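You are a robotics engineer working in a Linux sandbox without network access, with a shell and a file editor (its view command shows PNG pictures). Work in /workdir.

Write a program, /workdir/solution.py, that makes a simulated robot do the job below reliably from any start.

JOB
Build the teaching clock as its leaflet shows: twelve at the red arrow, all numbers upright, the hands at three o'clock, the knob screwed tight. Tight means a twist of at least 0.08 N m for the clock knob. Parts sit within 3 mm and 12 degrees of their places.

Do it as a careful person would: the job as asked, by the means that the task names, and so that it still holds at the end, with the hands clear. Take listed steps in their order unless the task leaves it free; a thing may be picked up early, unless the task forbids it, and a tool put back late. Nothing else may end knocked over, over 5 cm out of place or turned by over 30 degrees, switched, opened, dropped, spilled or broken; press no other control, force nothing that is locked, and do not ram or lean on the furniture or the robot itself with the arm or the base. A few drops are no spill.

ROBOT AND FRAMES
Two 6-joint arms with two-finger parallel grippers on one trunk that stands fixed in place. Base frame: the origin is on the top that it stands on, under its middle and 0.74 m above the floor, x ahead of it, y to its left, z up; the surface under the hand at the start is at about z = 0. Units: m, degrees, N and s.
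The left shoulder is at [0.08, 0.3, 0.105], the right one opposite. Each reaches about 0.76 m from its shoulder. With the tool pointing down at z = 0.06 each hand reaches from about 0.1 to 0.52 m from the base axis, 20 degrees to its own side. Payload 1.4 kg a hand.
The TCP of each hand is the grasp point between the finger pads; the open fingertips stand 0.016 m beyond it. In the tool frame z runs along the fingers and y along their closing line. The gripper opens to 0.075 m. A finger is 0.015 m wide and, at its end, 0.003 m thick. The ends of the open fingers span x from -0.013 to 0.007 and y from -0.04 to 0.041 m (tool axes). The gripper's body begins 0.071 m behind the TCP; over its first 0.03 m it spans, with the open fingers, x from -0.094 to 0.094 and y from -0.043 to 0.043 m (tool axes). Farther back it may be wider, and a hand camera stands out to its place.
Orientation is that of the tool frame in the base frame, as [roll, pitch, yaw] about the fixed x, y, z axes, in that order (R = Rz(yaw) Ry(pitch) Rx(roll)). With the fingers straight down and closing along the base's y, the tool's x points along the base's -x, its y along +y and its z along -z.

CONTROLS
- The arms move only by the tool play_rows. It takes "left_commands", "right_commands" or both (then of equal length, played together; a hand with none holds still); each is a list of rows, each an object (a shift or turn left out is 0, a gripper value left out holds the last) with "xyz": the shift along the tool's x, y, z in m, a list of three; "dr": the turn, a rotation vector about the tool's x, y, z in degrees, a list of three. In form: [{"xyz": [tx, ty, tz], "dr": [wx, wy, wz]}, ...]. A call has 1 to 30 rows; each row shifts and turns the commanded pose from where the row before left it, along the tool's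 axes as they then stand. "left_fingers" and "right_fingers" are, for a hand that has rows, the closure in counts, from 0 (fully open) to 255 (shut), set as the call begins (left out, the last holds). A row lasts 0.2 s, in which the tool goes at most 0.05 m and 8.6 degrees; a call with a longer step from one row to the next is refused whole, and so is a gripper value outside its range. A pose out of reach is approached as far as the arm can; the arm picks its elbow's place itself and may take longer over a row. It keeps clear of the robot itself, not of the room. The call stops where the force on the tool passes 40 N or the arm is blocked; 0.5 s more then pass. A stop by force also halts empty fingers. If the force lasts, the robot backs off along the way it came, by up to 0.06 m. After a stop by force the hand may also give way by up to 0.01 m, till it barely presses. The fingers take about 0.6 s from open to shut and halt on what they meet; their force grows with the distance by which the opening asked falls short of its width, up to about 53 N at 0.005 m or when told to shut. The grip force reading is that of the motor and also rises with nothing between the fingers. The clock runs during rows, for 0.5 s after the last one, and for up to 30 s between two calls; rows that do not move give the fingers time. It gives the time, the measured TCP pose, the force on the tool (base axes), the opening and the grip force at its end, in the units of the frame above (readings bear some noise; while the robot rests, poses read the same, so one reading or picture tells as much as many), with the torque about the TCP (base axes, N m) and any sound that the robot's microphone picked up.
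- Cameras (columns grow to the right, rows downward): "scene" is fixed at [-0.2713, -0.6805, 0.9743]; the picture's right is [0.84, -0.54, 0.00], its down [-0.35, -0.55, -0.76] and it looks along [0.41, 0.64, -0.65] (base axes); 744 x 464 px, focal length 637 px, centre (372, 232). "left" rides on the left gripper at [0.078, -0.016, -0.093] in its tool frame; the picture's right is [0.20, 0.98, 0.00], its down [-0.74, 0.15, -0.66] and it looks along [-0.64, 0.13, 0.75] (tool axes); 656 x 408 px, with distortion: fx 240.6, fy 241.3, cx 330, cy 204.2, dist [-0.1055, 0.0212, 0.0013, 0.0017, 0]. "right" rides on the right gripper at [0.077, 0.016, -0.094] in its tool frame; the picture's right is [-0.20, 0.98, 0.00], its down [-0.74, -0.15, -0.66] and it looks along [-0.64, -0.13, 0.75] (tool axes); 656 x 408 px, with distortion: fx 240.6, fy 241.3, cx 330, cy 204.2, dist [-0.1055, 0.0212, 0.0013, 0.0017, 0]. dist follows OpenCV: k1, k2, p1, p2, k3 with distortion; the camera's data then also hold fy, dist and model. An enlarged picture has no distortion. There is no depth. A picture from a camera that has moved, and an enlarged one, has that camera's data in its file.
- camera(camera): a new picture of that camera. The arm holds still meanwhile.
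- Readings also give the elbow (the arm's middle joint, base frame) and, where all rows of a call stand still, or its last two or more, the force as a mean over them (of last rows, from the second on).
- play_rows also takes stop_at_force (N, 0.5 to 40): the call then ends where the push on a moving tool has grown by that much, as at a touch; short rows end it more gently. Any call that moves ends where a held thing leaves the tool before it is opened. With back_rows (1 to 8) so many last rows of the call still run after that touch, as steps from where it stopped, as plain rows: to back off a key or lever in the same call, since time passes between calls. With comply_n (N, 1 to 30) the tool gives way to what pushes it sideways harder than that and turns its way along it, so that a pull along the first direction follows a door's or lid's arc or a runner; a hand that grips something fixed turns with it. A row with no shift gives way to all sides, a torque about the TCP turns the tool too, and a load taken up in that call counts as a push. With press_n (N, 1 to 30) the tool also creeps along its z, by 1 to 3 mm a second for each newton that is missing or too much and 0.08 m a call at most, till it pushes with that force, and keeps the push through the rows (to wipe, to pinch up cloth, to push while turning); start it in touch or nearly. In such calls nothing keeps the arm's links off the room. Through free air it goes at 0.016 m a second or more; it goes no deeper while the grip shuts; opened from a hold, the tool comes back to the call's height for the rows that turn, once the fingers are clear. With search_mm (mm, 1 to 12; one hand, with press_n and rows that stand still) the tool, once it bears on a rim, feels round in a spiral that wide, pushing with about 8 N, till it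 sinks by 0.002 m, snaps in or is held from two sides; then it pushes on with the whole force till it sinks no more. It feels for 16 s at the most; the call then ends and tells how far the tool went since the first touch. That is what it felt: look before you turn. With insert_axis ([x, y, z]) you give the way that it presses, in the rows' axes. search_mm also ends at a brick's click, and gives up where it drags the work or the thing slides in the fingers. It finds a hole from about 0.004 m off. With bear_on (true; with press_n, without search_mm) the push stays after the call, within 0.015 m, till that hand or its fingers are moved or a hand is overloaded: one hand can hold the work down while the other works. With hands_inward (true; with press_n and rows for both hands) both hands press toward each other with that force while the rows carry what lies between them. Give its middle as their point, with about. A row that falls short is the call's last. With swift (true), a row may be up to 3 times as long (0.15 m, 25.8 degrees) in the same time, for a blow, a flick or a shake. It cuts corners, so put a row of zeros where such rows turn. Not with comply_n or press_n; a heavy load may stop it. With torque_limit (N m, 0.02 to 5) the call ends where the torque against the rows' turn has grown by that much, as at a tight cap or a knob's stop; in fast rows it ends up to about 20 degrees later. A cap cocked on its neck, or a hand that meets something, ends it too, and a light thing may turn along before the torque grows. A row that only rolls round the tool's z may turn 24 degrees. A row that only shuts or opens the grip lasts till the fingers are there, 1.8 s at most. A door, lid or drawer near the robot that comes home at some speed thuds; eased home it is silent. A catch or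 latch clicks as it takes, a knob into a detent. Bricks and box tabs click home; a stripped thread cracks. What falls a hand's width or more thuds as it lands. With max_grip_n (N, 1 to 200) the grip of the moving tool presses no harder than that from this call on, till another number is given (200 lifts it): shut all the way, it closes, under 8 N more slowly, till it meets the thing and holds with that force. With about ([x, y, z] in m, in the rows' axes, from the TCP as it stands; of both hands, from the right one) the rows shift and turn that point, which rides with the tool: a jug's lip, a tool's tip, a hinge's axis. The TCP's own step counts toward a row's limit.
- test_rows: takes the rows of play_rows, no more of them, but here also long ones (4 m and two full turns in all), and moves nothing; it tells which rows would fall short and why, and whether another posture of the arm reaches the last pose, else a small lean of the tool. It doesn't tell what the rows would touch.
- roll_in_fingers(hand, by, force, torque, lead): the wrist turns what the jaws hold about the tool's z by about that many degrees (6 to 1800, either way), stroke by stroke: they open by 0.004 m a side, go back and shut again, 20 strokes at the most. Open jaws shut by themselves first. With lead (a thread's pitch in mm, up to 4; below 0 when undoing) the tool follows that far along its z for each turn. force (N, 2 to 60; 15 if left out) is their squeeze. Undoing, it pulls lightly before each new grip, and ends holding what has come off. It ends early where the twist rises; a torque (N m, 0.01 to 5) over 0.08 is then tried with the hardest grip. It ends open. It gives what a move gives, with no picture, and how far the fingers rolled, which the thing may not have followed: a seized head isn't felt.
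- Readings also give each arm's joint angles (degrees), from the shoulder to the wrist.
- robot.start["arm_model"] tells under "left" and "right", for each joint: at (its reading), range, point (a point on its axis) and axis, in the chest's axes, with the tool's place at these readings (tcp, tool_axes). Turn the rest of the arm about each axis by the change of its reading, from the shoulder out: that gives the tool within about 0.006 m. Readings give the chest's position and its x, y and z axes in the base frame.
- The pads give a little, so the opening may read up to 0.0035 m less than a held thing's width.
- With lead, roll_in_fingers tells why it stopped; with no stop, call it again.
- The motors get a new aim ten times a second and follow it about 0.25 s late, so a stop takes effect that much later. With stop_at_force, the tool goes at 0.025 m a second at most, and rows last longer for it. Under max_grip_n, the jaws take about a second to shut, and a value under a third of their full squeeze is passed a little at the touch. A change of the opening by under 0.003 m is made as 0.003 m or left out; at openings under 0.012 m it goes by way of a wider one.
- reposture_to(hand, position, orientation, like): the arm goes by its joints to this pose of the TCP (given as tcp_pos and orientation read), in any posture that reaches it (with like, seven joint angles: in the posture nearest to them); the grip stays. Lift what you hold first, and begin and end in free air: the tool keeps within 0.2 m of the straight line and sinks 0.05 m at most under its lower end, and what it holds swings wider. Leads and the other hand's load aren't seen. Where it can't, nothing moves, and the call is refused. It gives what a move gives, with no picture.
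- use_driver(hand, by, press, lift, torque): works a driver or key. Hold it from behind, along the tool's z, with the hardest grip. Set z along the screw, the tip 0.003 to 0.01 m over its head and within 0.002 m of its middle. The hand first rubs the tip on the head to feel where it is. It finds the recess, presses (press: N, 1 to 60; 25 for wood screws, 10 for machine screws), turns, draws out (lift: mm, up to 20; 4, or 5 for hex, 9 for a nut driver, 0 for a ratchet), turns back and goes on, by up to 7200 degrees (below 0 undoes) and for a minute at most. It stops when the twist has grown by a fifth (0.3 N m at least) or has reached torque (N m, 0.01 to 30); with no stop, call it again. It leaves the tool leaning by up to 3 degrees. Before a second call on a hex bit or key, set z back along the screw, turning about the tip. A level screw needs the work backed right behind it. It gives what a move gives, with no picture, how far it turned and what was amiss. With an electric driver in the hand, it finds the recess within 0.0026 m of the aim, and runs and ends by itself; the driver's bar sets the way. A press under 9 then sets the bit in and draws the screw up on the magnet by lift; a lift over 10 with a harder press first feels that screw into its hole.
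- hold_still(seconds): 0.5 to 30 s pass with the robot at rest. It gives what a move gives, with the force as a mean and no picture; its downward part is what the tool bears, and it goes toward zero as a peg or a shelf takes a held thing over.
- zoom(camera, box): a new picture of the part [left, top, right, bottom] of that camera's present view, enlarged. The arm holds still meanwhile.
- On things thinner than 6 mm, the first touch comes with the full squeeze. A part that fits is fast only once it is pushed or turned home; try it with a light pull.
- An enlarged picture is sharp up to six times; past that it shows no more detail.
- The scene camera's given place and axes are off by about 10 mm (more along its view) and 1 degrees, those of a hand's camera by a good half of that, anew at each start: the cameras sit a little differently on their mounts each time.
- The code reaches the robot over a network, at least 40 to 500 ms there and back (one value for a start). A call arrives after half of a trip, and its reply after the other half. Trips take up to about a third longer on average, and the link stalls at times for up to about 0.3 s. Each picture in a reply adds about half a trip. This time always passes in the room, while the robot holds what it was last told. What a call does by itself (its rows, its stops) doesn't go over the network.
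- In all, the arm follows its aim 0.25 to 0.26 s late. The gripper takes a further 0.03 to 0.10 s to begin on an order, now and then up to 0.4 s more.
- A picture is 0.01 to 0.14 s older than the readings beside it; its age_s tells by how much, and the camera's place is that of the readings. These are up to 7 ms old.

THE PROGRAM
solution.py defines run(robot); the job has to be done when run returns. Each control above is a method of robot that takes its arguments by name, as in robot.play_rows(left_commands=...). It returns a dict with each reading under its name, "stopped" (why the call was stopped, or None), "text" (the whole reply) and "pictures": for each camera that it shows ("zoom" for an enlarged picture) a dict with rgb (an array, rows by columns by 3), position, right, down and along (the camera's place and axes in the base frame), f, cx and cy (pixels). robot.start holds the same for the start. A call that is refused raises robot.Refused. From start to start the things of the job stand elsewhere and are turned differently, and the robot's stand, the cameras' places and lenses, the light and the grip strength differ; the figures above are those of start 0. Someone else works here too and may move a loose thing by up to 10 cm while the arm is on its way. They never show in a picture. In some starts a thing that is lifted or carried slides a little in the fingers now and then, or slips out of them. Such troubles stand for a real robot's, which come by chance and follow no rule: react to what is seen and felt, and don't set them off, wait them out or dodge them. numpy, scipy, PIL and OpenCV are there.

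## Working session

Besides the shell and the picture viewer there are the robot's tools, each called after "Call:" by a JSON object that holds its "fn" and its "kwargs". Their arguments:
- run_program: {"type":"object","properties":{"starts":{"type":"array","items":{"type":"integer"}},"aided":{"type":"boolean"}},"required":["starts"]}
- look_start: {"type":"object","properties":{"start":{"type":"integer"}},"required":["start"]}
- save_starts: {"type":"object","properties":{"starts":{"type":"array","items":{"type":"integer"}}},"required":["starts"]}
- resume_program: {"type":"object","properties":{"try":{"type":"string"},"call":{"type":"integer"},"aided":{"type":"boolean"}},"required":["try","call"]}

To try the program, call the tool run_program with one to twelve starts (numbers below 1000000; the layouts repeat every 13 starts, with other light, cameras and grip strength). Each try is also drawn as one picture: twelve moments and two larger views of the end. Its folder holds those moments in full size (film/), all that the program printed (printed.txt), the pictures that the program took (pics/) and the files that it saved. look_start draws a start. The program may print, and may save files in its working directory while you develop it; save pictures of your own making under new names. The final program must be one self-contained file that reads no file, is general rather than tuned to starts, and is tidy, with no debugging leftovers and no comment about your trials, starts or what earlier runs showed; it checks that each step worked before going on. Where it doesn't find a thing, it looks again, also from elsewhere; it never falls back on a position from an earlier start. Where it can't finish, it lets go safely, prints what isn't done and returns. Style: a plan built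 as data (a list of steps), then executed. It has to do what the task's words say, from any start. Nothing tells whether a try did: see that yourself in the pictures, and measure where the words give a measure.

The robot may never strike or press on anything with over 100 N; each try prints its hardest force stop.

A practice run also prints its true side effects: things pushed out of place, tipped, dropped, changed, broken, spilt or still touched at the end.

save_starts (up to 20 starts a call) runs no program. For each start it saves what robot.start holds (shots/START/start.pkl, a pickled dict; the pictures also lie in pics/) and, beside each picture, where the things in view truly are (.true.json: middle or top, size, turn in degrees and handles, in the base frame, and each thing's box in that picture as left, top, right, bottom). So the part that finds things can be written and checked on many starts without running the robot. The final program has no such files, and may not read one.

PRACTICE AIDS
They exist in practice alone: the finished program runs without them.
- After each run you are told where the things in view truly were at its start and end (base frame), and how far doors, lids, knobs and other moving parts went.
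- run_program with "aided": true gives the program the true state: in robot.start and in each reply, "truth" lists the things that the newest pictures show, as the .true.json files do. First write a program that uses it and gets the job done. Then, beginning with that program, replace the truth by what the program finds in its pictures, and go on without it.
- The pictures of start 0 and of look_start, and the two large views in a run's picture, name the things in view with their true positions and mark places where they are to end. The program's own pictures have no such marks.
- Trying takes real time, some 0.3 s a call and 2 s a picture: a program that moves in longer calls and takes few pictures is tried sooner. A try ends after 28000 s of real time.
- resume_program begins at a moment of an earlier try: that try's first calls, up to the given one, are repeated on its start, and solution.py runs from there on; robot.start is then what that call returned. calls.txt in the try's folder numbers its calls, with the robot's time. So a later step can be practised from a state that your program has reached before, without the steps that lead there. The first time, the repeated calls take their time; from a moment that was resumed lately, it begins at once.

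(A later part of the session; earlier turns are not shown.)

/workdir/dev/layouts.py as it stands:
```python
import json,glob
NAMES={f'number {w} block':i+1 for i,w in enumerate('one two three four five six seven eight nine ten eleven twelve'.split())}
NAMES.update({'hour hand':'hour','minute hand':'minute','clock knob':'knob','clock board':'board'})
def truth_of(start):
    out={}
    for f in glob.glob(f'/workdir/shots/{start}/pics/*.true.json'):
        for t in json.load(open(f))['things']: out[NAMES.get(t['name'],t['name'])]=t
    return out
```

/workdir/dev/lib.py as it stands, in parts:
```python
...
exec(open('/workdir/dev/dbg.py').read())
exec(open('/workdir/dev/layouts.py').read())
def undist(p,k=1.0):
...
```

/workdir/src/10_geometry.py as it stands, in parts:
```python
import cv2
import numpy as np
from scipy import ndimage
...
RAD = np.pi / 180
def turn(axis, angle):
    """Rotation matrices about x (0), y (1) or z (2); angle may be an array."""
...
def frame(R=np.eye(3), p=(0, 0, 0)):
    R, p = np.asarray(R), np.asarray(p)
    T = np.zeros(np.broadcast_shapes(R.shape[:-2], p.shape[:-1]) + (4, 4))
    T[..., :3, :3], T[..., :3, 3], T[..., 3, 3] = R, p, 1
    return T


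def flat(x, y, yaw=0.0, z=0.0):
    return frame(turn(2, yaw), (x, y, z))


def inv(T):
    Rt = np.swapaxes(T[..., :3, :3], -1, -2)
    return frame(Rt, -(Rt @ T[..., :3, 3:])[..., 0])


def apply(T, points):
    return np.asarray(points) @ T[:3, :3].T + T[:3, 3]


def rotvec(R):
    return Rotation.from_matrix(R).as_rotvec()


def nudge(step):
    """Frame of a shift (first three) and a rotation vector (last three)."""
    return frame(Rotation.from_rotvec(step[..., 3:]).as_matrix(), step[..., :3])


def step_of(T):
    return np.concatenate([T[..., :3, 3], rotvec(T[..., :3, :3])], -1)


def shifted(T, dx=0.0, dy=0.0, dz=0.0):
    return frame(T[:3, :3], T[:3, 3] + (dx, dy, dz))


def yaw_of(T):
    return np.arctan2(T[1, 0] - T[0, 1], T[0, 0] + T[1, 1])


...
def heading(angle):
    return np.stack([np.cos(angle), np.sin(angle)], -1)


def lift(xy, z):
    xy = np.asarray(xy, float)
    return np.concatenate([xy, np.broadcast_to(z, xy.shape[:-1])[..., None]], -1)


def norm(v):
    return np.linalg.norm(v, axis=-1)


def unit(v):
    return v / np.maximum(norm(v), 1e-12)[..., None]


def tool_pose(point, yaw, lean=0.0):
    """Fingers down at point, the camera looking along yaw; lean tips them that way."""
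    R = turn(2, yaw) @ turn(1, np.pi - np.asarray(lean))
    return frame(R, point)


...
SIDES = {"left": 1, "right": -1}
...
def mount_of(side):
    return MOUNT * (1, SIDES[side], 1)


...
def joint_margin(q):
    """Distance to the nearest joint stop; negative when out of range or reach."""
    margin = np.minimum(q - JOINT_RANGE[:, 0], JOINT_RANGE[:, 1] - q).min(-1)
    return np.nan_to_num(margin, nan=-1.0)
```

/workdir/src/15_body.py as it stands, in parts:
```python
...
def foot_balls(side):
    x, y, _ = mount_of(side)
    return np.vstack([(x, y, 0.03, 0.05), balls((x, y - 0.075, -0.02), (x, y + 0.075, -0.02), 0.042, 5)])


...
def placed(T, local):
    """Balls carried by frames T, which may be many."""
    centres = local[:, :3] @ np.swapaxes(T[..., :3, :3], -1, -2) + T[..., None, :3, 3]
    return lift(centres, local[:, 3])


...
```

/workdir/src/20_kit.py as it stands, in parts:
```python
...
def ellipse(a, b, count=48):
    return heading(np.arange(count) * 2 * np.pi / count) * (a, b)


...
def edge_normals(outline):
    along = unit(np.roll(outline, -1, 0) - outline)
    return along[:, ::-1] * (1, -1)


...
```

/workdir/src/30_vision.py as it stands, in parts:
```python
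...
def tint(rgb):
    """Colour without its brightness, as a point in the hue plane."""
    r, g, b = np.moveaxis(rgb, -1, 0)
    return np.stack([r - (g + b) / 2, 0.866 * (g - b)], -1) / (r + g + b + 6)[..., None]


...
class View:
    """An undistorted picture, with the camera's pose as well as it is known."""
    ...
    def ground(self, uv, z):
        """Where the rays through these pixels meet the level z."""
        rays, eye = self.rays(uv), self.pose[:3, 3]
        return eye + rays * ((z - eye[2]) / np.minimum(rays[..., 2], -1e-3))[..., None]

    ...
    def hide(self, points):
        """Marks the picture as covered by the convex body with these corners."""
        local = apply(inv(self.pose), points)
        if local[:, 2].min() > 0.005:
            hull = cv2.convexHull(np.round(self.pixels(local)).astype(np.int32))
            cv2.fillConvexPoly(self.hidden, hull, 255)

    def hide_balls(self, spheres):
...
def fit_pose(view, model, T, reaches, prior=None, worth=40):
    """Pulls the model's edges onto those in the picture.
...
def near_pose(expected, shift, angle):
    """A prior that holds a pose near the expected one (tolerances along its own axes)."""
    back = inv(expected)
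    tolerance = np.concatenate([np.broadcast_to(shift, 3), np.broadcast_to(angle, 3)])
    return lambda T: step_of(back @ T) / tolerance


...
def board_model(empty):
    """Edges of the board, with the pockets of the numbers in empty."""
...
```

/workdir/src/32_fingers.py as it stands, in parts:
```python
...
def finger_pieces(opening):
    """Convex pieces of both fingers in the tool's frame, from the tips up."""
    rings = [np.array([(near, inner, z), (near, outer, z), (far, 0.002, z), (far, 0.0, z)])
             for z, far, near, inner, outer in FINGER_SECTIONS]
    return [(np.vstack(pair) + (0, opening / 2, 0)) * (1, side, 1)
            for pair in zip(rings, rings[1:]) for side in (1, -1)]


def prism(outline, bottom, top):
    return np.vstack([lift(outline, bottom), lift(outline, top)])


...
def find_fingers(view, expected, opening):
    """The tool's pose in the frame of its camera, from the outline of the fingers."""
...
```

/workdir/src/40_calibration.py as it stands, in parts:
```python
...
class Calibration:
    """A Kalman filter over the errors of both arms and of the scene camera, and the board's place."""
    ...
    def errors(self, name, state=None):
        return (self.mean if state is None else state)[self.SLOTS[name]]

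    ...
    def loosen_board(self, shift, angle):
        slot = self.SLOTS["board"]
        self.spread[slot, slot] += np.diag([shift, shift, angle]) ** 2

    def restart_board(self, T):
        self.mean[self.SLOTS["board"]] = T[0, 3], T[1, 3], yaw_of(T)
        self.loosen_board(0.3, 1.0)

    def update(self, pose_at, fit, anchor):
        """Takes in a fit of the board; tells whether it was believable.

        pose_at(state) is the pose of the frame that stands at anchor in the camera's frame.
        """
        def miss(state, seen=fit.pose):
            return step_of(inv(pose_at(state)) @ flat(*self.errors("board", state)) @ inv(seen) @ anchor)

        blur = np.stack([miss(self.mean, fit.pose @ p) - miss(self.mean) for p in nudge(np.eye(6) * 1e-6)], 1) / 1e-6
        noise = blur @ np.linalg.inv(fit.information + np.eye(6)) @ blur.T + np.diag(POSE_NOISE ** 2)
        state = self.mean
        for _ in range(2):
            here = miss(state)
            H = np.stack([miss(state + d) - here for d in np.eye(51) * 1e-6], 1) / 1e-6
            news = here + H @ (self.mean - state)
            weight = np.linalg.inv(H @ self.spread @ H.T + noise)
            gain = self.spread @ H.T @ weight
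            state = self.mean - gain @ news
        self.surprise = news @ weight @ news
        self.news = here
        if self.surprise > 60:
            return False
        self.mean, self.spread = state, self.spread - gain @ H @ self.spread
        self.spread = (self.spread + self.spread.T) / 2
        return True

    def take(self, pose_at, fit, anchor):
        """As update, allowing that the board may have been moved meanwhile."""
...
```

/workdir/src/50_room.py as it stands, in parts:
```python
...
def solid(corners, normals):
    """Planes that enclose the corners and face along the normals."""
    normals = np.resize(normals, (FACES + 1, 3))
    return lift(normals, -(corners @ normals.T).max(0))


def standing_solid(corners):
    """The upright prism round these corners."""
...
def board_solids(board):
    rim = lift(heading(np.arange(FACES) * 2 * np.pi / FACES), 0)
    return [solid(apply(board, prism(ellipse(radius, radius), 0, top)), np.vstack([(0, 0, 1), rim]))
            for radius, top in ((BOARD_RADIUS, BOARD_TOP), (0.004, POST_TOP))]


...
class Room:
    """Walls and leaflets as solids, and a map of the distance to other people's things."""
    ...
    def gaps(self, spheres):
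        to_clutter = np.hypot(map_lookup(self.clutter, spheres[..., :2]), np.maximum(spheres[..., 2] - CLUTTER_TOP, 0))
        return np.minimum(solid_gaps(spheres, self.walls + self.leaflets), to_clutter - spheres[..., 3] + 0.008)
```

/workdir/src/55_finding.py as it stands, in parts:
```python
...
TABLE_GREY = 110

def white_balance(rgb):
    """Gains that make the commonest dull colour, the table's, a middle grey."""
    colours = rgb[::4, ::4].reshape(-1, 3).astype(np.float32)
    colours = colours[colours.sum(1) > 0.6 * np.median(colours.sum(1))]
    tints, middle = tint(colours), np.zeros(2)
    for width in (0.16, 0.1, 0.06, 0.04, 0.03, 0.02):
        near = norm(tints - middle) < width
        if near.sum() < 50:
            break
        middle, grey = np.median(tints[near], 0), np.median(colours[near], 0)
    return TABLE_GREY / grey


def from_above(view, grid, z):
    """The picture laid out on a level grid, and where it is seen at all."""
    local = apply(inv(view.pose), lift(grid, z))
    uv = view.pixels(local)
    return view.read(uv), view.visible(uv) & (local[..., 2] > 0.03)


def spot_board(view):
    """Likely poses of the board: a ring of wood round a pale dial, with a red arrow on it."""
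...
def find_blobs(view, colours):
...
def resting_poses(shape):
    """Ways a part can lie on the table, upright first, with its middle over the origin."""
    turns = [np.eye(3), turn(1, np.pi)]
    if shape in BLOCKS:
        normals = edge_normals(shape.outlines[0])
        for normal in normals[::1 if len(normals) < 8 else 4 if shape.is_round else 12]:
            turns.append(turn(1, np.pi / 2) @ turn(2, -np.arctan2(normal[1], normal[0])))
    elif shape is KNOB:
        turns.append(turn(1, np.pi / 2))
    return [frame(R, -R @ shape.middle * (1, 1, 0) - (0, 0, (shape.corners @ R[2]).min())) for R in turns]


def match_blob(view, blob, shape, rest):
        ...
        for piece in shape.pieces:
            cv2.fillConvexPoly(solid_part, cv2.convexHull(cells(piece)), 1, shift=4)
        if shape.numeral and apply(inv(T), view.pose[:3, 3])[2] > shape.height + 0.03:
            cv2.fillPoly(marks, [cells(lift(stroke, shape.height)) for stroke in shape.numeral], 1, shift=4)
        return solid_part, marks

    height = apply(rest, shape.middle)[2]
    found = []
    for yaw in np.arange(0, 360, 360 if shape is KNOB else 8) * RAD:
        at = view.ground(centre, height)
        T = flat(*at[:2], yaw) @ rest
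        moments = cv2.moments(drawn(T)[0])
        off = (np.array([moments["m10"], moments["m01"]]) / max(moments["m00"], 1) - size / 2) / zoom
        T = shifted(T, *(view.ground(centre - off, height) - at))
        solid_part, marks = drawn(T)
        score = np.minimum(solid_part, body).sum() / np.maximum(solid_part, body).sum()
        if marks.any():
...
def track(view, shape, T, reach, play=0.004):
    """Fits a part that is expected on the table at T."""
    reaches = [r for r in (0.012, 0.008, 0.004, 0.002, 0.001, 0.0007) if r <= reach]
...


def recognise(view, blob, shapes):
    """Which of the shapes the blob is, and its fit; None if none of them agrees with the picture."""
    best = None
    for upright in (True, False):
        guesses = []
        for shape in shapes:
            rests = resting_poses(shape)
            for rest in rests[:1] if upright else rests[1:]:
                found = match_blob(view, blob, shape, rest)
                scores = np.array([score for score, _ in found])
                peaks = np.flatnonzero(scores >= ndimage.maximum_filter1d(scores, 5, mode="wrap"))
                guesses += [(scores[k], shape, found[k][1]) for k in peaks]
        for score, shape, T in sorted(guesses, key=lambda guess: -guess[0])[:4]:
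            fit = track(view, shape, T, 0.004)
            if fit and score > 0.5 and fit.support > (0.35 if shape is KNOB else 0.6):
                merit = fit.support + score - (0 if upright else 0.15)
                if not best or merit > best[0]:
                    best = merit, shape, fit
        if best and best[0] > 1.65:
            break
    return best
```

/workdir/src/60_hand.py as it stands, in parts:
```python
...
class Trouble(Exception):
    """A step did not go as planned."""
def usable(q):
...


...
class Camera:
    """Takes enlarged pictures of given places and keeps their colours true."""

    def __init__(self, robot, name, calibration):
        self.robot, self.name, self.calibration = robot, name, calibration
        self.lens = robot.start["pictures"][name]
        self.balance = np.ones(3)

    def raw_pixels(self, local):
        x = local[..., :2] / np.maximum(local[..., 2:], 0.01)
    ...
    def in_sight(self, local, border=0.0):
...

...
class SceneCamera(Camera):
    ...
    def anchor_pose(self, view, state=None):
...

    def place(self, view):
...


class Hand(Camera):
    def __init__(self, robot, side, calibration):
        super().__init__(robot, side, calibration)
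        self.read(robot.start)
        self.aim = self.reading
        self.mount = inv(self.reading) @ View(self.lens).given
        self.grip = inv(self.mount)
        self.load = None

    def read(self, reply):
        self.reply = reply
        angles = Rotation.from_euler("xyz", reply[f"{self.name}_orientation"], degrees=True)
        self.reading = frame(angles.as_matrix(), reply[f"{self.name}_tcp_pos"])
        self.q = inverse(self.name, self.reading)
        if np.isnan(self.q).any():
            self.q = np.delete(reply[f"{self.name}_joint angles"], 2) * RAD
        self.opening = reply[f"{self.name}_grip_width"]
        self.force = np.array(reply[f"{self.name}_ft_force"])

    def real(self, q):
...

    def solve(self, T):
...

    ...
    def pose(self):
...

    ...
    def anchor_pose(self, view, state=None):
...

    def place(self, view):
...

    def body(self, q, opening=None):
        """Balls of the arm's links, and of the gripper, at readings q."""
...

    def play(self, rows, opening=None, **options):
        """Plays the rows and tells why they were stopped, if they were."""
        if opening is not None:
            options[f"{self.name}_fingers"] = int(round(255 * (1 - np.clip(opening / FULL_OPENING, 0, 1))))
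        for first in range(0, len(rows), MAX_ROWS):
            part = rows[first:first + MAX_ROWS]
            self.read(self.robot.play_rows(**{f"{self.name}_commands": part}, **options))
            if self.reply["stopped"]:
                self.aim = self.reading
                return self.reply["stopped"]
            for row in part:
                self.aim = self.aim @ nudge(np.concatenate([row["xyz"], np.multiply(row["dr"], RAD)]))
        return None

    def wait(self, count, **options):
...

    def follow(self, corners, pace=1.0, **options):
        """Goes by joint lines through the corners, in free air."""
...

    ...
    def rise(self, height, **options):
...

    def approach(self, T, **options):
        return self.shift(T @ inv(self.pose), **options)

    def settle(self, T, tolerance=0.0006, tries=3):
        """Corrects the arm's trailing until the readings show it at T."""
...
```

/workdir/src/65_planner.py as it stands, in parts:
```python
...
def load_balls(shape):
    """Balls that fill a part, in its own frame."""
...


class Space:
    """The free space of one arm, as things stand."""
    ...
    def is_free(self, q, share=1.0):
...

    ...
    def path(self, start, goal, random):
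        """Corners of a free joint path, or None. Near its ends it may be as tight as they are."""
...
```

```bash
cd /workdir; python - <<'E'
s=open('/workdir/src/55_finding.py').read()
a=s.index('def white_balance'); b=s.index('def from_above')
s=s[:a]+'''def white_balance(view):
    """Gains that make the table's colour, the commonest dull one ahead of the robot, a middle grey."""
    colours, seen = from_above(view, MAP, 0)
    colours = colours[seen & (norm(MAP - (0.25, 0)) < 0.36)]
    if len(colours) < 150:
        return np.ones(3)
    colours = colours[colours.sum(1) > 0.7 * np.median(colours.sum(1))]
    tints, middle, grey = tint(colours), np.zeros(2), TABLE_GREY * np.ones(3)
    for width in (0.2, 0.12, 0.08, 0.05, 0.03, 0.02):
        near = norm(tints - middle) < width
        if near.sum() < 40:
            break
        middle, grey = np.median(tints[near], 0), np.median(colours[near], 0)
    return TABLE_GREY / grey


'''+s[b:]
s=s.replace('''    best = None
    for upright''','''    if blob.colour == "grey":
        fit = track(view, KNOB, flat(*view.ground(blob.uv.mean(0), KNOB.height)[:2]), 0.004)
        return (fit.support + 1, KNOB, fit) if fit and fit.support > 0.35 and KNOB in shapes else None
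    best = None
    for upright''')
s=s.replace("np.arange(0, 360, 360 if shape is KNOB else 8)","np.arange(0, 360, 8)").replace("(0.35 if shape is KNOB else 0.6)","0.6")
s=s.replace('''    elif shape is KNOB:
        turns.append(turn(1, np.pi / 2))
''','')
open('/workdir/src/55_finding.py','w').write(s)
s=open('/workdir/src/60_hand.py').read()
s=s.replace('''        self.balance = np.ones(3)
''','''        self.balance = white_balance(View(self.lens))
''')
open('/workdir/src/60_hand.py','w').write(s)
E
cat > src/70_grips.py <<'E'


# ---------------------------------------------------------------------------
# Ways to hold a part
# ---------------------------------------------------------------------------

PAD = np.array([-0.003, 0.0, 0.011])
TIP_CORNERS = np.array([(0.0032, 0, FINGER_END), (-0.0083, 0, FINGER_END), (-0.0285, 0, -0.01)])
LEANS = RAD * np.array([0, 10, -10, 20, -20, 28, 35, 42])
HOVER = 0.035
GRIP_PLAY, RELEASE_PLAY = 0.016, 0.007


class Grip:
    """A pose of the tool in a part's frame, the width that it closes on, and how much it is disliked."""

    def __init__(self, pose, width, cost):
        self.pose, self.width, self.cost = pose, width, cost


def closing_lines(shape):
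    """Where on the part the fingers can close, along which direction, and at what cost."""
    outline = shape.outlines[0]
    if shape is KNOB or shape.is_round:
        return [((0, 0), angle * RAD, 0.0) for angle in range(0, 180, 15)]
    if shape not in BLOCKS:
        return [((0, 0), angle * RAD, abs(angle) / 100) for angle in (-30, -15, 0, 15, 30)]
    if len(outline) > 8:
        return [((0, 0), np.pi / 2, 0.0), ((0, 0), 0.0, 0.8)]
    return [((0, 0), np.arctan2(y, x), 0.0) for x, y in edge_normals(outline)[:len(outline) // 2]]


def grip_at(point, yaw, lean, lowest, pad=PAD):
    """The tool's pose with its pads over point and the fingers' ends at the height lowest."""
    T = tool_pose((0, 0, 0), yaw, lean)
    return shifted(T, *(point - apply(T, pad)[:2]), lowest - apply(T, TIP_CORNERS)[:, 2].min())


def grips_of(shape):
    lowest = 0.013 if shape in BLOCKS else 0.0045 if shape is KNOB else 0.0025
    pad = PAD * (0.3, 1, 1) if shape is KNOB else PAD
    return [Grip(grip_at(np.array(point), angle + side, lean, lowest, pad), np.ptp(shape.outlines[0] @ heading(angle)),
                 cost + (lean / (22 * RAD)) ** 2)
            for point, angle, cost in closing_lines(shape) for side in (np.pi / 2, -np.pi / 2) for lean in LEANS]


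def posture_cost(space, poses):
    """How awkward it is to work at each of these tool poses from above; infinite where it can't be done."""
    q = space.hand.solve(poses)
    above = space.hand.solve(flat(0, 0, 0, HOVER) @ poses)
    cost = np.full(len(poses), np.inf)
    good = usable(q) & usable(above) & (abs(q - above).max(-1) < 0.7)
    if good.any():
        q, above = q[good], above[good]
        gap = np.minimum(space.gaps(q, ignore_other=True), space.gaps(above, ignore_other=True))
        least, ample = np.array([0.006, 0.004, 0.0005]), np.array([0.04, 0.025, 0.005])
        tight = np.clip((ample - gap) / (ample - least), 0, None)
        cramped = np.clip(1 - np.minimum(joint_margin(q), joint_margin(above)) / (12 * RAD), 0, 1)
        stretched = np.clip((55 * RAD - above[:, 2]) / (25 * RAD), 0, 1)
        cost[good] = np.where((tight < 1).all(-1), tight ** 2 @ (4, 3, 2) + cramped + stretched, np.inf)
    return cost
E
cat > src/80_job.py <<'E'


# ---------------------------------------------------------------------------
# The work place: what is known of it, and looking
# ---------------------------------------------------------------------------

def cube(centre, half):
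    return centre + prism(box(half, half), -half / 2, half / 2)


class Workshop:
    def __init__(self, robot):
        self.robot = robot
        self.random = np.random.default_rng(0)
        self.calibration = Calibration()
        self.hands = [Hand(robot, side, self.calibration) for side in SIDES]
        self.scene = SceneCamera(robot, self.calibration)
        self.room = Room()
        self.loose = {}
        self.seated = []
        self.board_known = False
        self.caution = 0.03

    @property
    def board(self):
        return self.calibration.board

    def other(self, hand):
        return self.hands[hand is self.hands[0]]

    def places(self):
        return {**self.loose, **{shape: self.board @ shape.seat for shape in self.seated}}

    def space(self, hand, opening=None, without=None, carrying=True):
        solids = board_solids(self.board) if self.board_known else []
        solids += [standing_solid(apply(T, piece)) for shape, T in self.places().items() if shape is not without
                   for piece in shape.pieces]
        if self.caution:
            solids.append(solid(np.array([(0, 0, 0.04 + self.caution)]), np.array([(0, 0, 1)])))
        load = placed(hand.load[1], load_balls(hand.load[0])) if hand.load and carrying else None
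        return Space(hand, self.other(hand), self.room, solids, opening, load)

    def travel(self, hand, q, opening=None):
        widest = max(hand.opening, opening or 0)
        corners = self.space(hand, widest).path(hand.q, q, self.random)
        if corners is None:
            raise Trouble(f"no free way for the {hand.name} arm")
        stopped = hand.follow(corners, opening=opening)
        if stopped:
            raise Trouble(f"the {hand.name} arm was stopped: {stopped}")

    def park(self, hand):
        """Folds the arm up, turned away from the other one if there is room."""
        turrets = RAD * np.array([-60, -45, -75, -30, -15, 0, -90, 15, 30, 45])
        q = np.array([(turret, -12 * RAD, 105 * RAD, 75 * RAD, np.pi / 2, 0) for turret in turrets])
        gap = np.minimum(self.space(hand).gaps(q)[:, :2], 0.07).min(1)
        best = q[np.argmax(gap - 0.001 * np.arange(len(q)))]
        if abs(hand.q - best).max() > 5 * RAD:
            self.travel(hand, best)

    def snap(self, camera, points=None):
        """A picture, with everything that the robot and its loads cover marked as hidden."""
        view = camera.snap(points)
        view.hide_balls(MAST_BALLS)
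        for hand in self.hands:
            arm, grip, tool = hand.body(hand.q)
            view.hide_balls(np.vstack([arm, foot_balls(hand.name)]))
            if hand is camera:
                for piece in finger_pieces(hand.opening):
                    view.hide(apply(tool, piece))
                view.hide_balls(grip[:len(HAND_BALLS) - 4])
            else:
                view.hide_balls(grip)
        view.hidden = cv2.dilate(view.hidden, np.ones((5, 5), np.uint8))
        return view

    def without(self, view, shapes):
        """The view with these parts, where they are thought to be, marked as hidden too."""
        masked = copy.copy(view)
        masked.hidden = view.hidden.copy()
        places = self.places()
        places.update({hand.load[0]: hand.pose @ hand.load[1] for hand in self.hands if hand.load})
        for shape in shapes:
            for piece in shape.pieces if shape in places else []:
                masked.hide(apply(places[shape], piece + 0.001 * unit(piece - piece.mean(0))))
        return masked

    def fit_board(self, view, guess, reach):
        reaches = [r for r in (0.025, 0.015, 0.01, 0.006, 0.004, 0.002, 0.001, 0.0007) if r <= reach]
        empty = [number for number, shape in enumerate(BLOCKS, 1) if shape not in self.seated]
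        T = inv(view.pose) @ guess
        prior = near_pose(T, 0.01 + reach, 2 * RAD + 2 * reach)
        fit = fit_pose(self.without(view, SHAPES), board_model(empty), T, reaches, prior)
        return fit if fit and fit.support > 0.55 and fit.count > 40 else None

    def see_board(self, view):
        """Locates the board in the view and learns from it; gives its fit, or None."""
        fit = None
        for reach in (0.004, 0.025) if self.board_known else ():
            fit = fit or self.fit_board(view, self.board, reach)
        for guess in [] if fit else spot_board(view):
            fit = self.fit_board(view, guess, 0.025)
        if fit:
            camera = view.camera
            if not self.board_known:
                self.calibration.restart_board(view.pose @ fit.pose)
            if not self.calibration.take(lambda state: camera.anchor_pose(view, state), fit, camera.grip):
                return None
            self.board_known = True
            camera.place(view)
        return fit

    def viewpoints(self, hand, points, distance, count=12000):
        """Free postures from which the hand's camera sees the points, the best first."""
        middle = points.mean(0)
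        offset = middle - mount_of(hand.name)
        turret = -SIDES[hand.name] * np.arctan2(offset[1], offset[0])
        q = self.random.uniform((turret - 0.8, -0.6, 0.6, 0.0, 0.8, -1.9), (turret + 0.8, 1.3, 2.5, 1.47, 2.35, 1.9),
                                (count, 6))
        tool = hand.real(q)
        eye = tool @ inv(hand.grip)
        local = np.einsum("nij,pj->npi", inv(eye), lift(points, 1.0))[..., :3]
        ray = middle - eye[:, :3, 3]
        centre = local.mean(1)
        cost = 3 * abs(np.log(norm(ray) / distance)) + 6 * (1 + unit(ray)[:, 2]) \
            + 4 * np.maximum(centre[:, 1] / norm(centre) + 0.2, 0) + 3 * (1 - hand.in_sight(local, 0.03).mean(1))
        fit = usable(q) & hand.in_sight(centre, 0.1) & (tool[:, 2, 2] < -0.5) & (tool[:, 2, 3] > 0.07)
        order = np.flatnonzero(fit)[np.argsort(cost[fit])][:250]
        order = order[self.space(hand, FULL_OPENING).is_free(q[order], 1.3)] if len(order) else order
        return q[order], cost[order]

    def learn_fingers(self, hand, views):
        fits = [find_fingers(view, inv(hand.mount), view.opening) for view in views]
        fits = [fit for fit in fits if fit and fit.support > 0.8]
        if fits:
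            hand.grip = nudge(np.median([step_of(fit.pose) for fit in fits], 0))
        return bool(fits)

    def calibrate(self, hand):
        """Finds the fingers in the hand's picture, then looks at the board from several sides."""
        visited = []
        for distance in (0.3, 0.25, 0.2, 0.17, 0.15, 0.2, 0.25, 0.3):
            if len(visited) == 5:
                break
            ring = apply(self.board, lift(ellipse(0.09, 0.09, 8), BOARD_TOP))
            q, cost = self.viewpoints(hand, ring, distance)
            if not len(q):
                continue
            for earlier in visited:
                cost = cost + 2.5 * np.exp(-(norm((q - earlier) * (1, 1, 1, 1.5, 1.5, 0.6)) / 0.7) ** 2)
            self.travel(hand, q[cost.argmin()], FULL_OPENING)
            if not hand.fingers_known:
                close = hand.snap(apply(hand.pose, prism(box(0.03, 0.065), -0.03, 0.03)))
                hand.fingers_known = self.learn_fingers(hand, [close])
            if hand.fingers_known and self.see_board(self.snap(hand, cube(self.board[:3, 3], 0.13))):
                visited.append(hand.q)
        if len(visited) < 2:
            raise Trouble(f"the {hand.name} camera could not be set by the board")

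    def see_part(self, view, shape):
        """Locates a loose part in the view, near where it was; tells whether that worked."""
        others = self.without(view, [s for s in SHAPES if s is not shape and s.colour == shape.colour])
        fit = track(others, shape, self.loose[shape], 0.008)
        if not fit or fit.support < (0.45 if shape is KNOB else 0.8):
            blobs = sorted(find_blobs(view, [shape.colour]), key=lambda b: norm(b.middle - self.loose[shape][:3, 3]))
            found = (recognise(view, blob, [s for s in SHAPES if s.colour == shape.colour]) for blob in blobs[:3])
            fit = next((best[2] for best in found if best and best[1] is shape), None)
        if fit:
            self.loose[shape] = view.pose @ fit.pose
        return bool(fit)

    def see_load(self, view, hand, reach=0.004):
        """Locates the part between the fingers; tells whether it is there."""
        shape, held = hand.load
        T = hand.grip @ held
        reaches = [r for r in (0.008, 0.004, 0.002, 0.001, 0.0007) if r <= reach]
        fit = fit_pose(view, shape.model, T, reaches, near_pose(T, 0.004, np.array([1.5, 1.5, 8]) * RAD), 12)
        if fit and fit.support > (0.35 if shape is KNOB else 0.6):
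            hand.load = shape, inv(hand.grip) @ fit.pose
            return fit
        return None
E
cat > src/85_skills.py <<'E'


# ---------------------------------------------------------------------------
# Handling the parts
# ---------------------------------------------------------------------------

def levelled(T):
    return flat(T[0, 3], T[1, 3], yaw_of(T), T[2, 3])


class Builder(Workshop):
    def take_costs(self, hand, shape, T, grips, play):
        poses = T @ np.array([grip.pose for grip in grips])
        widths = np.round([grip.width for grip in grips], 3)
        cost = np.zeros(len(grips))
        for width in set(widths):
            same = widths == width
            cost[same] = posture_cost(self.space(hand, width + play, shape, carrying=False), poses[same])
        return cost

    def choose_grip(self, shape):
        grips = grips_of(shape)
        best = np.inf, None, None
        for hand in self.hands:
            cost = self.take_costs(hand, shape, self.loose[shape], grips, GRIP_PLAY) + [grip.cost for grip in grips]
            seat = self.take_costs(hand, shape, self.board @ shape.seat, grips, RELEASE_PLAY)
            cost += seat.reshape(-1, len(LEANS)).min(0)[np.arange(len(grips)) % len(LEANS)] if shape is KNOB else seat
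            if cost.min() < best[0]:
                best = cost.min(), hand, grips[cost.argmin()]
        return best

    def pick(self, hand, shape, grip):
        self.park(self.other(hand))
        before = self.loose[shape]
        self.travel(hand, hand.solve(shifted(before @ grip.pose, dz=HOVER)), min(grip.width + 0.03, FULL_OPENING))
        if not self.see_part(self.snap(hand, cube(apply(before, shape.middle), shape.radius + 0.02)), shape):
            raise Trouble(f"{shape.name} is not where it was")
        now = self.loose[shape]
        if shape is KNOB:
            now = self.loose[shape] = flat(*now[:2, 3], yaw_of(before), now[2, 3])
        goal = levelled(now) @ grip.pose
        hand.approach(shifted(goal, dz=shape.height - 0.004), opening=grip.width + GRIP_PLAY)
        hand.settle(shifted(goal, dz=shape.height - 0.008), 0.001)
        if not self.see_part(self.snap(hand, cube(apply(now, shape.middle), shape.radius + 0.008)), shape):
            raise Trouble(f"{shape.name} is not where it was")
        if shape is KNOB:
            self.loose[shape] = flat(*self.loose[shape][:2, 3], yaw_of(before), self.loose[shape][2, 3])
        goal = levelled(self.loose[shape]) @ grip.pose
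        hand.approach(goal, pace=0.25)
        hand.settle(goal, 0.001)
        hand.wait(4, opening=0.0)
        held = inv(hand.pose) @ self.loose[shape]
        hand.load = shape, shifted(held, dy=-held[1, 3])
        del self.loose[shape]
        hand.rise(HOVER)
        self.see_load(self.snap(hand, cube(apply(hand.pose @ hand.load[1], shape.middle), shape.radius + 0.008)), hand)

    def sight_seat(self, hand):
        """Looks at the held part and the board; gives the part's pose in the board's frame."""
        shape, held = hand.load
        view = self.snap(hand, cube((hand.pose @ held)[:3, 3], 0.065))
        if not self.see_load(view, hand):
            raise Trouble(f"{shape.name} is not in the fingers")
        fit = self.see_board(view)
        if not fit:
            raise Trouble("the board is not where it was")
        return inv(fit.pose) @ hand.grip @ hand.load[1]

    def align(self, hand, aim, tolerance):
        """Brings the held part to the pose aim in the board's frame, by eye."""
        for _ in range(5):
            now = self.sight_seat(hand)
            miss = step_of(inv(aim) @ now)
            goal = self.board @ aim @ inv(now) @ inv(self.board) @ hand.pose
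            if norm(miss[:2]) < tolerance and abs(miss[2]) < 0.002 and norm(miss[3:]) < 1.5 * RAD:
                break
            hand.approach(goal, pace=0.2)
            hand.settle(goal, 0.0004, 2)
        return goal

    def insert(self, hand):
        shape, held = hand.load
        seat = shape.seat
        if shape is KNOB:
            grips = grips_of(shape)
            lean = np.arccos(-(held @ np.eye(4))[2, 2])
            turns = np.array([self.board @ seat @ flat(0, 0, a) @ inv(held) for a in np.arange(24) * 15 * RAD])
            cost = posture_cost(self.space(hand, 0.04, carrying=False), turns) + abs(np.nan_to_num(hand.solve(turns)[:, 5]))
            seat = seat @ flat(0, 0, cost.argmin() * 15 * RAD)
        mouth = (BOARD_TOP if shape in BLOCKS else POST_TOP) - seat[2, 3]
        self.travel(hand, hand.solve(shifted(self.board @ seat @ inv(held), dz=mouth + 0.027)))
        now = self.sight_seat(hand)
        goal = self.board @ shifted(seat, dz=mouth + 0.003) @ inv(now) @ inv(self.board) @ hand.pose
        hand.approach(shifted(goal, dz=0.003), pace=0.25)
        hand.settle(goal, 0.0005)
        goal = self.align(hand, shifted(seat, dz=mouth + 0.003), 0.0005)
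        if shape is KNOB:
            return self.screw(hand, goal)
        hand.approach(shifted(goal, dz=-mouth - 0.004), pace=0.08)
        self.calibration.loosen_board(0.002, RAD)
        now = self.sight_seat(hand)
        hand.wait(3, opening=hand.opening + RELEASE_PLAY)
        hand.load = None
        self.seated.append(shape)
        hand.rise(HOVER + 0.01)
        view = self.snap(hand, cube((self.board @ seat)[:3, 3], 0.06))
        fit = self.see_board(view)
        return inv(fit.pose) @ track(view, shape, self.board @ seat, 0.004).pose
E
python - <<'E'
s=open('/workdir/src/60_hand.py').read()
s=s.replace("        self.load = None\n","        self.fingers_known = False\n        self.load = None\n")
open('/workdir/src/60_hand.py','w').write(s)
s=open('/workdir/src/10_geometry.py').read()
s=s.replace("import cv2\n","import copy\n\nimport cv2\n")
open('/workdir/src/10_geometry.py','w').write(s)
E
cat > dev/build.py <<'E'
import glob,sys
s=''.join(open(f).read() for f in sorted(glob.glob('/workdir/src/*.py')))
for f in sys.argv[1:]: s+='\n\n'+open(f).read()
compile(s,'solution.py','exec'); open('/workdir/solution.py','w').write(s); print(len(s.splitlines()),'lines')
E
cat > dev/rec.py <<'E'
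# ---- development recorder (not part of the final program)
import pickle, time, traceback, functools
np.set_printoptions(suppress=True, linewidth=220, precision=1)
NAMES={f'number {w} block':BLOCKS[i] for i,w in enumerate('one two three four five six seven eight nine ten eleven twelve'.split())}
NAMES.update({'hour hand':HOUR_HAND,'minute hand':MINUTE_HAND,'clock knob':KNOB,'clock board':'board'})
MM=np.array([1000,1000,1000,1/RAD,1/RAD,1/RAD])
class Recorder:
    def __init__(s,robot):
        s.robot=robot; s.start=robot.start; s.Refused=robot.Refused; s.log=[]; s.truth={}; s.note(robot.start); s.n=0; s.text=[]
    def note(s,r):
        for t in r.get('truth') or []: s.truth[NAMES.get(t['name'],t['name'])]=t
    def true_pose(s,k):
        t=s.truth[k]; T=flat(*t['centre'][:2],t['yaw']*RAD)
        return T if k=='board' else T@flat(*-k.middle[:2])
    def __getattr__(s,name):
        f=getattr(s.robot,name)
        def call(**k):
            r=f(**k); s.note(r); s.n+=1
            d=dict(r); d['pictures']={c:{a:(cv2.imencode('.jpg',b,[1,98,cv2.IMWRITE_JPEG_SAMPLING_FACTOR,cv2.IMWRITE_JPEG_SAMPLING_FACTOR_444])[1] if 0 else b.shape) if a=='rgb' else b for a,b in p.items()} for c,p in (r.get('pictures') or {}).items()}
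            s.log.append((name,k,d))
            if r.get('stopped'): say('STOPPED',r['stopped'])
            elif name!='zoom' and len(r.get('text',''))>0:
                extra=[l for l in r['text'].split('\n') if l.strip() and not l.startswith(('left_','right_','clock','chest','truth'))]
                if extra: say('TEXT',' / '.join(extra)[:300])
            return r
        return call
    def save(s):
        pickle.dump((s.start,s.log),open('log.pkl','wb')); open('trace.txt','w').write('\n'.join(s.text)+'\n')
REC=None
def say(*a):
    l=f'[{REC.n}] '+' '.join(str(round(float(x),2)) if isinstance(x,(float,np.floating)) else str(x) for x in a); REC.text.append(l)
    if getattr(REC.robot,'echo',0): print(l)
def spy(cls,name,show):
    f=getattr(cls,name)
    @functools.wraps(f)
    def g(*a,**k):
        r=f(*a,**k)
        try: m=show(r,*a,**k)
        except Exception as e: m=('spy failed',repr(e))
        if m is not None: say(name,*m)
        return r
    setattr(cls,name,g)
spy(Workshop,'see_board',lambda r,w,v:(v.camera.name,None) if not r else (v.camera.name,'sup',r.support,r.count,'surprise',w.calibration.surprise,'board',w.calibration.errors('board')*[1000,1000,1/RAD]))
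spy(Workshop,'see_load',lambda r,w,v,h,*a,**k:(None,) if not r else ('sup',r.support,'held',step_of(h.load[1]@frame(turn(1,np.pi)))*MM,'open',h.opening*1000))
spy(Workshop,'see_part',lambda r,w,v,s,*a:(s.name,r,step_of(w.loose[s])*MM if s in w.loose else None,REC.truth.get(s,{}).get('centre'),REC.truth.get(s,{}).get('yaw')))
spy(Workshop,'learn_fingers',lambda r,w,h,v:(h.name,r,step_of(h.mount@h.grip)*MM))
spy(Builder,'sight_seat',lambda r,w,h,*a:(step_of(inv(h.load[0].seat)@r)*MM,'F',h.force))
spy(Hand,'approach',lambda r,h,T,**k:(h.name,'miss',(h.pose[:3,3]-T[:3,3])*1000,rotvec(h.pose[:3,:3]@T[:3,:3].T)/RAD,'F',h.force))
spy(Hand,'follow',lambda r,h,c,**k:(h.name,len(c),'q',np.round(h.q/RAD),'miss',(h.pose[:3,3]-h.real(c[-1])[:3,3])*1000))
E
cat > dev/exp1.py <<'E'
def run(robot):
    global REC
    REC=Recorder(robot)
    try:
        w=Builder(REC)
        w.calibration.restart_board(REC.true_pose('board')); w.board_known=True
        for h in w.hands: w.park(h)
        w.see_board(w.snap(w.scene))
        for h in w.hands:
            w.calibrate(h); w.park(h)
        w.caution=0
        for s in SHAPES:
            if s in REC.truth: w.loose[s]=REC.true_pose(s)
        for s in SHAPES[:-1]:
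            if s not in w.loose: say('no',s.name); continue
            cost,h,g=w.choose_grip(s); say('PART',s.name,cost,h and h.name,g and g.width,g and step_of(g.pose)*MM)
            if h is None: continue
            w.pick(h,s,g); r=w.insert(h); say('SEATED',s.name,step_of(inv(s.seat)@r)*MM,REC.truth[s]); 
    except Exception:
        say(traceback.format_exc()); print(REC.text[-1])
    REC.save()
E
python dev/build.py dev/rec.py dev/exp1.py; cat > dev/dry.py <<'E'
# kinematic dry run, pictures are grey
import sys,pickle; src=open('/workdir/solution.py').read(); exec(compile(src,'solution.py','exec'))
exec(open('/workdir/dev/layouts.py').read().replace('NAMES','NM'))
class Dry:
    Refused=RuntimeError; echo=1
    def __init__(s,n):
        s.start=pickle.load(open(f'/workdir/shots/{n}/start.pkl','rb')); s.start['truth']=list(truth_of(n).values()); s.r=dict(s.start); s.r['pictures']={}; s.r['stopped']=None; s.r['text']=''
    def play_rows(s,**k):
        for h in SIDES:
            T=frame(Rotation.from_euler('xyz',s.r[h+'_orientation'],degrees=True).as_matrix(),s.r[h+'_tcp_pos'])
            for row in k.get(h+'_commands',[]):
                assert norm(np.array(row['xyz']))<=0.05 and norm(np.array(row['dr']))<=8.6; T=T@nudge(np.r_[row['xyz'],np.array(row['dr'])*RAD])
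            s.r[h+'_tcp_pos']=T[:3,3]; s.r[h+'_orientation']=Rotation.from_matrix(T[:3,:3]).as_euler('xyz',degrees=True)
            if h+'_fingers' in k: s.r[h+'_grip_width']=0.075*(1-k[h+'_fingers']/255)
        return dict(s.r)
E
cat > tmp/t.py <<'E'
exec(open('/workdir/dev/dry.py').read())
for n in (3,10,11):
    REC=Recorder(Dry(n)); REC.robot.echo=n==3; w=Builder(REC); w.calibration.restart_board(REC.true_pose('board')); w.board_known=True; t=time.time()
    for h in w.hands: w.park(h)
    for h in w.hands:
        for d in (0.3,0.2,0.15):
            q,c=w.viewpoints(h,apply(w.board,lift(ellipse(0.09,0.09,8),BOARD_TOP)),d); say(len(q),c[:3]); w.travel(h,q[0])
        w.park(h)
    print(time.time()-t); w.caution=0
    for s in SHAPES:
        if s in REC.truth: w.loose[s]=REC.true_pose(s)
    o=[]
    for s in list(w.loose):
        t=time.time(); c,h,g=w.choose_grip(s); o.append(f'{s.name[:8]} {c:.1f} {h and h.name[0]} {time.time()-t:.1f}s'); del w.loose[s]; w.seated.append(s)
    print(n,' | '.join(o))
E
python tmp/t.py
```

```text
1824 linesTraceback (most recent call last):
  File "/workdir/tmp/t.py", line 4, in <module>
    for h in w.hands: w.park(h)
                      ~~~~~~^^^
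  File "solution.py", line 1517, in park
    gap = np.minimum(self.space(hand).gaps(q)[:, :2], 0.07).min(1)
                     ~~~~~~~~~~~~~~~~~~~~~^^^
  File "solution.py", line 1341, in gaps
    to_low[low] = np.minimum(to_low[low], solid_gaps(every[low], self.solids))
                                          ~~~~~~~~~~^^^^^^^^^^^^^^^^^^^^^^^^^
  File "solution.py", line 897, in solid_gaps
    return depth.reshape(spheres.shape[:-1] + (-1, FACES + 1)).max(-1).min(-1) - spheres[..., 3]
           ~~~~~~~~~~~~~^^^^^^^^^^^^^^^^^^^^^^^^^^^^^^^^^^^^^^
ValueError: cannot reshape array of size 0 into shape (0,newaxis,25)
```

```bash
cd /workdir; wc -l src/*.py dev/*.py; cat dev/build.py; cat tmp/t.py
```

```text
  154 src/10_geometry.py
   58 src/15_body.py
   62 src/20_kit.py
   53 src/21_numerals.py
  262 src/30_vision.py
   82 src/32_fingers.py
   83 src/34_parts.py
  104 src/40_calibration.py
   56 src/50_room.py
  191 src/55_finding.py
  197 src/60_hand.py
   98 src/65_planner.py
   61 src/70_grips.py
  181 src/80_job.py
  108 src/85_skills.py
    4 dev/build.py
   13 dev/dbg.py
   15 dev/dry.py
   21 dev/exp1.py
   34 dev/glyphs.py
   34 dev/kin0.py
    8 dev/layouts.py
   13 dev/lib.py
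   49 dev/rec.py
   14 dev/run7.py
 1955 total
import glob,sys
s=''.join(open(f).read() for f in sorted(glob.glob('/workdir/src/*.py')))
for f in sys.argv[1:]: s+='\n\n'+open(f).read()
compile(s,'solution.py','exec'); open('/workdir/solution.py','w').write(s); print(len(s.splitlines()),'lines')
exec(open('/workdir/dev/dry.py').read())
for n in (3,10,11):
    REC=Recorder(Dry(n)); REC.robot.echo=n==3; w=Builder(REC); w.calibration.restart_board(REC.true_pose('board')); w.board_known=True; t=time.time()
    for h in w.hands: w.park(h)
    for h in w.hands:
        for d in (0.3,0.2,0.15):
            q,c=w.viewpoints(h,apply(w.board,lift(ellipse(0.09,0.09,8),BOARD_TOP)),d); say(len(q),c[:3]); w.travel(h,q[0])
        w.park(h)
    print(time.time()-t); w.caution=0
    for s in SHAPES:
        if s in REC.truth: w.loose[s]=REC.true_pose(s)
    o=[]
    for s in list(w.loose):
        t=time.time(); c,h,g=w.choose_grip(s); o.append(f'{s.name[:8]} {c:.1f} {h and h.name[0]} {time.time()-t:.1f}s'); del w.loose[s]; w.seated.append(s)
    print(n,' | '.join(o))
```

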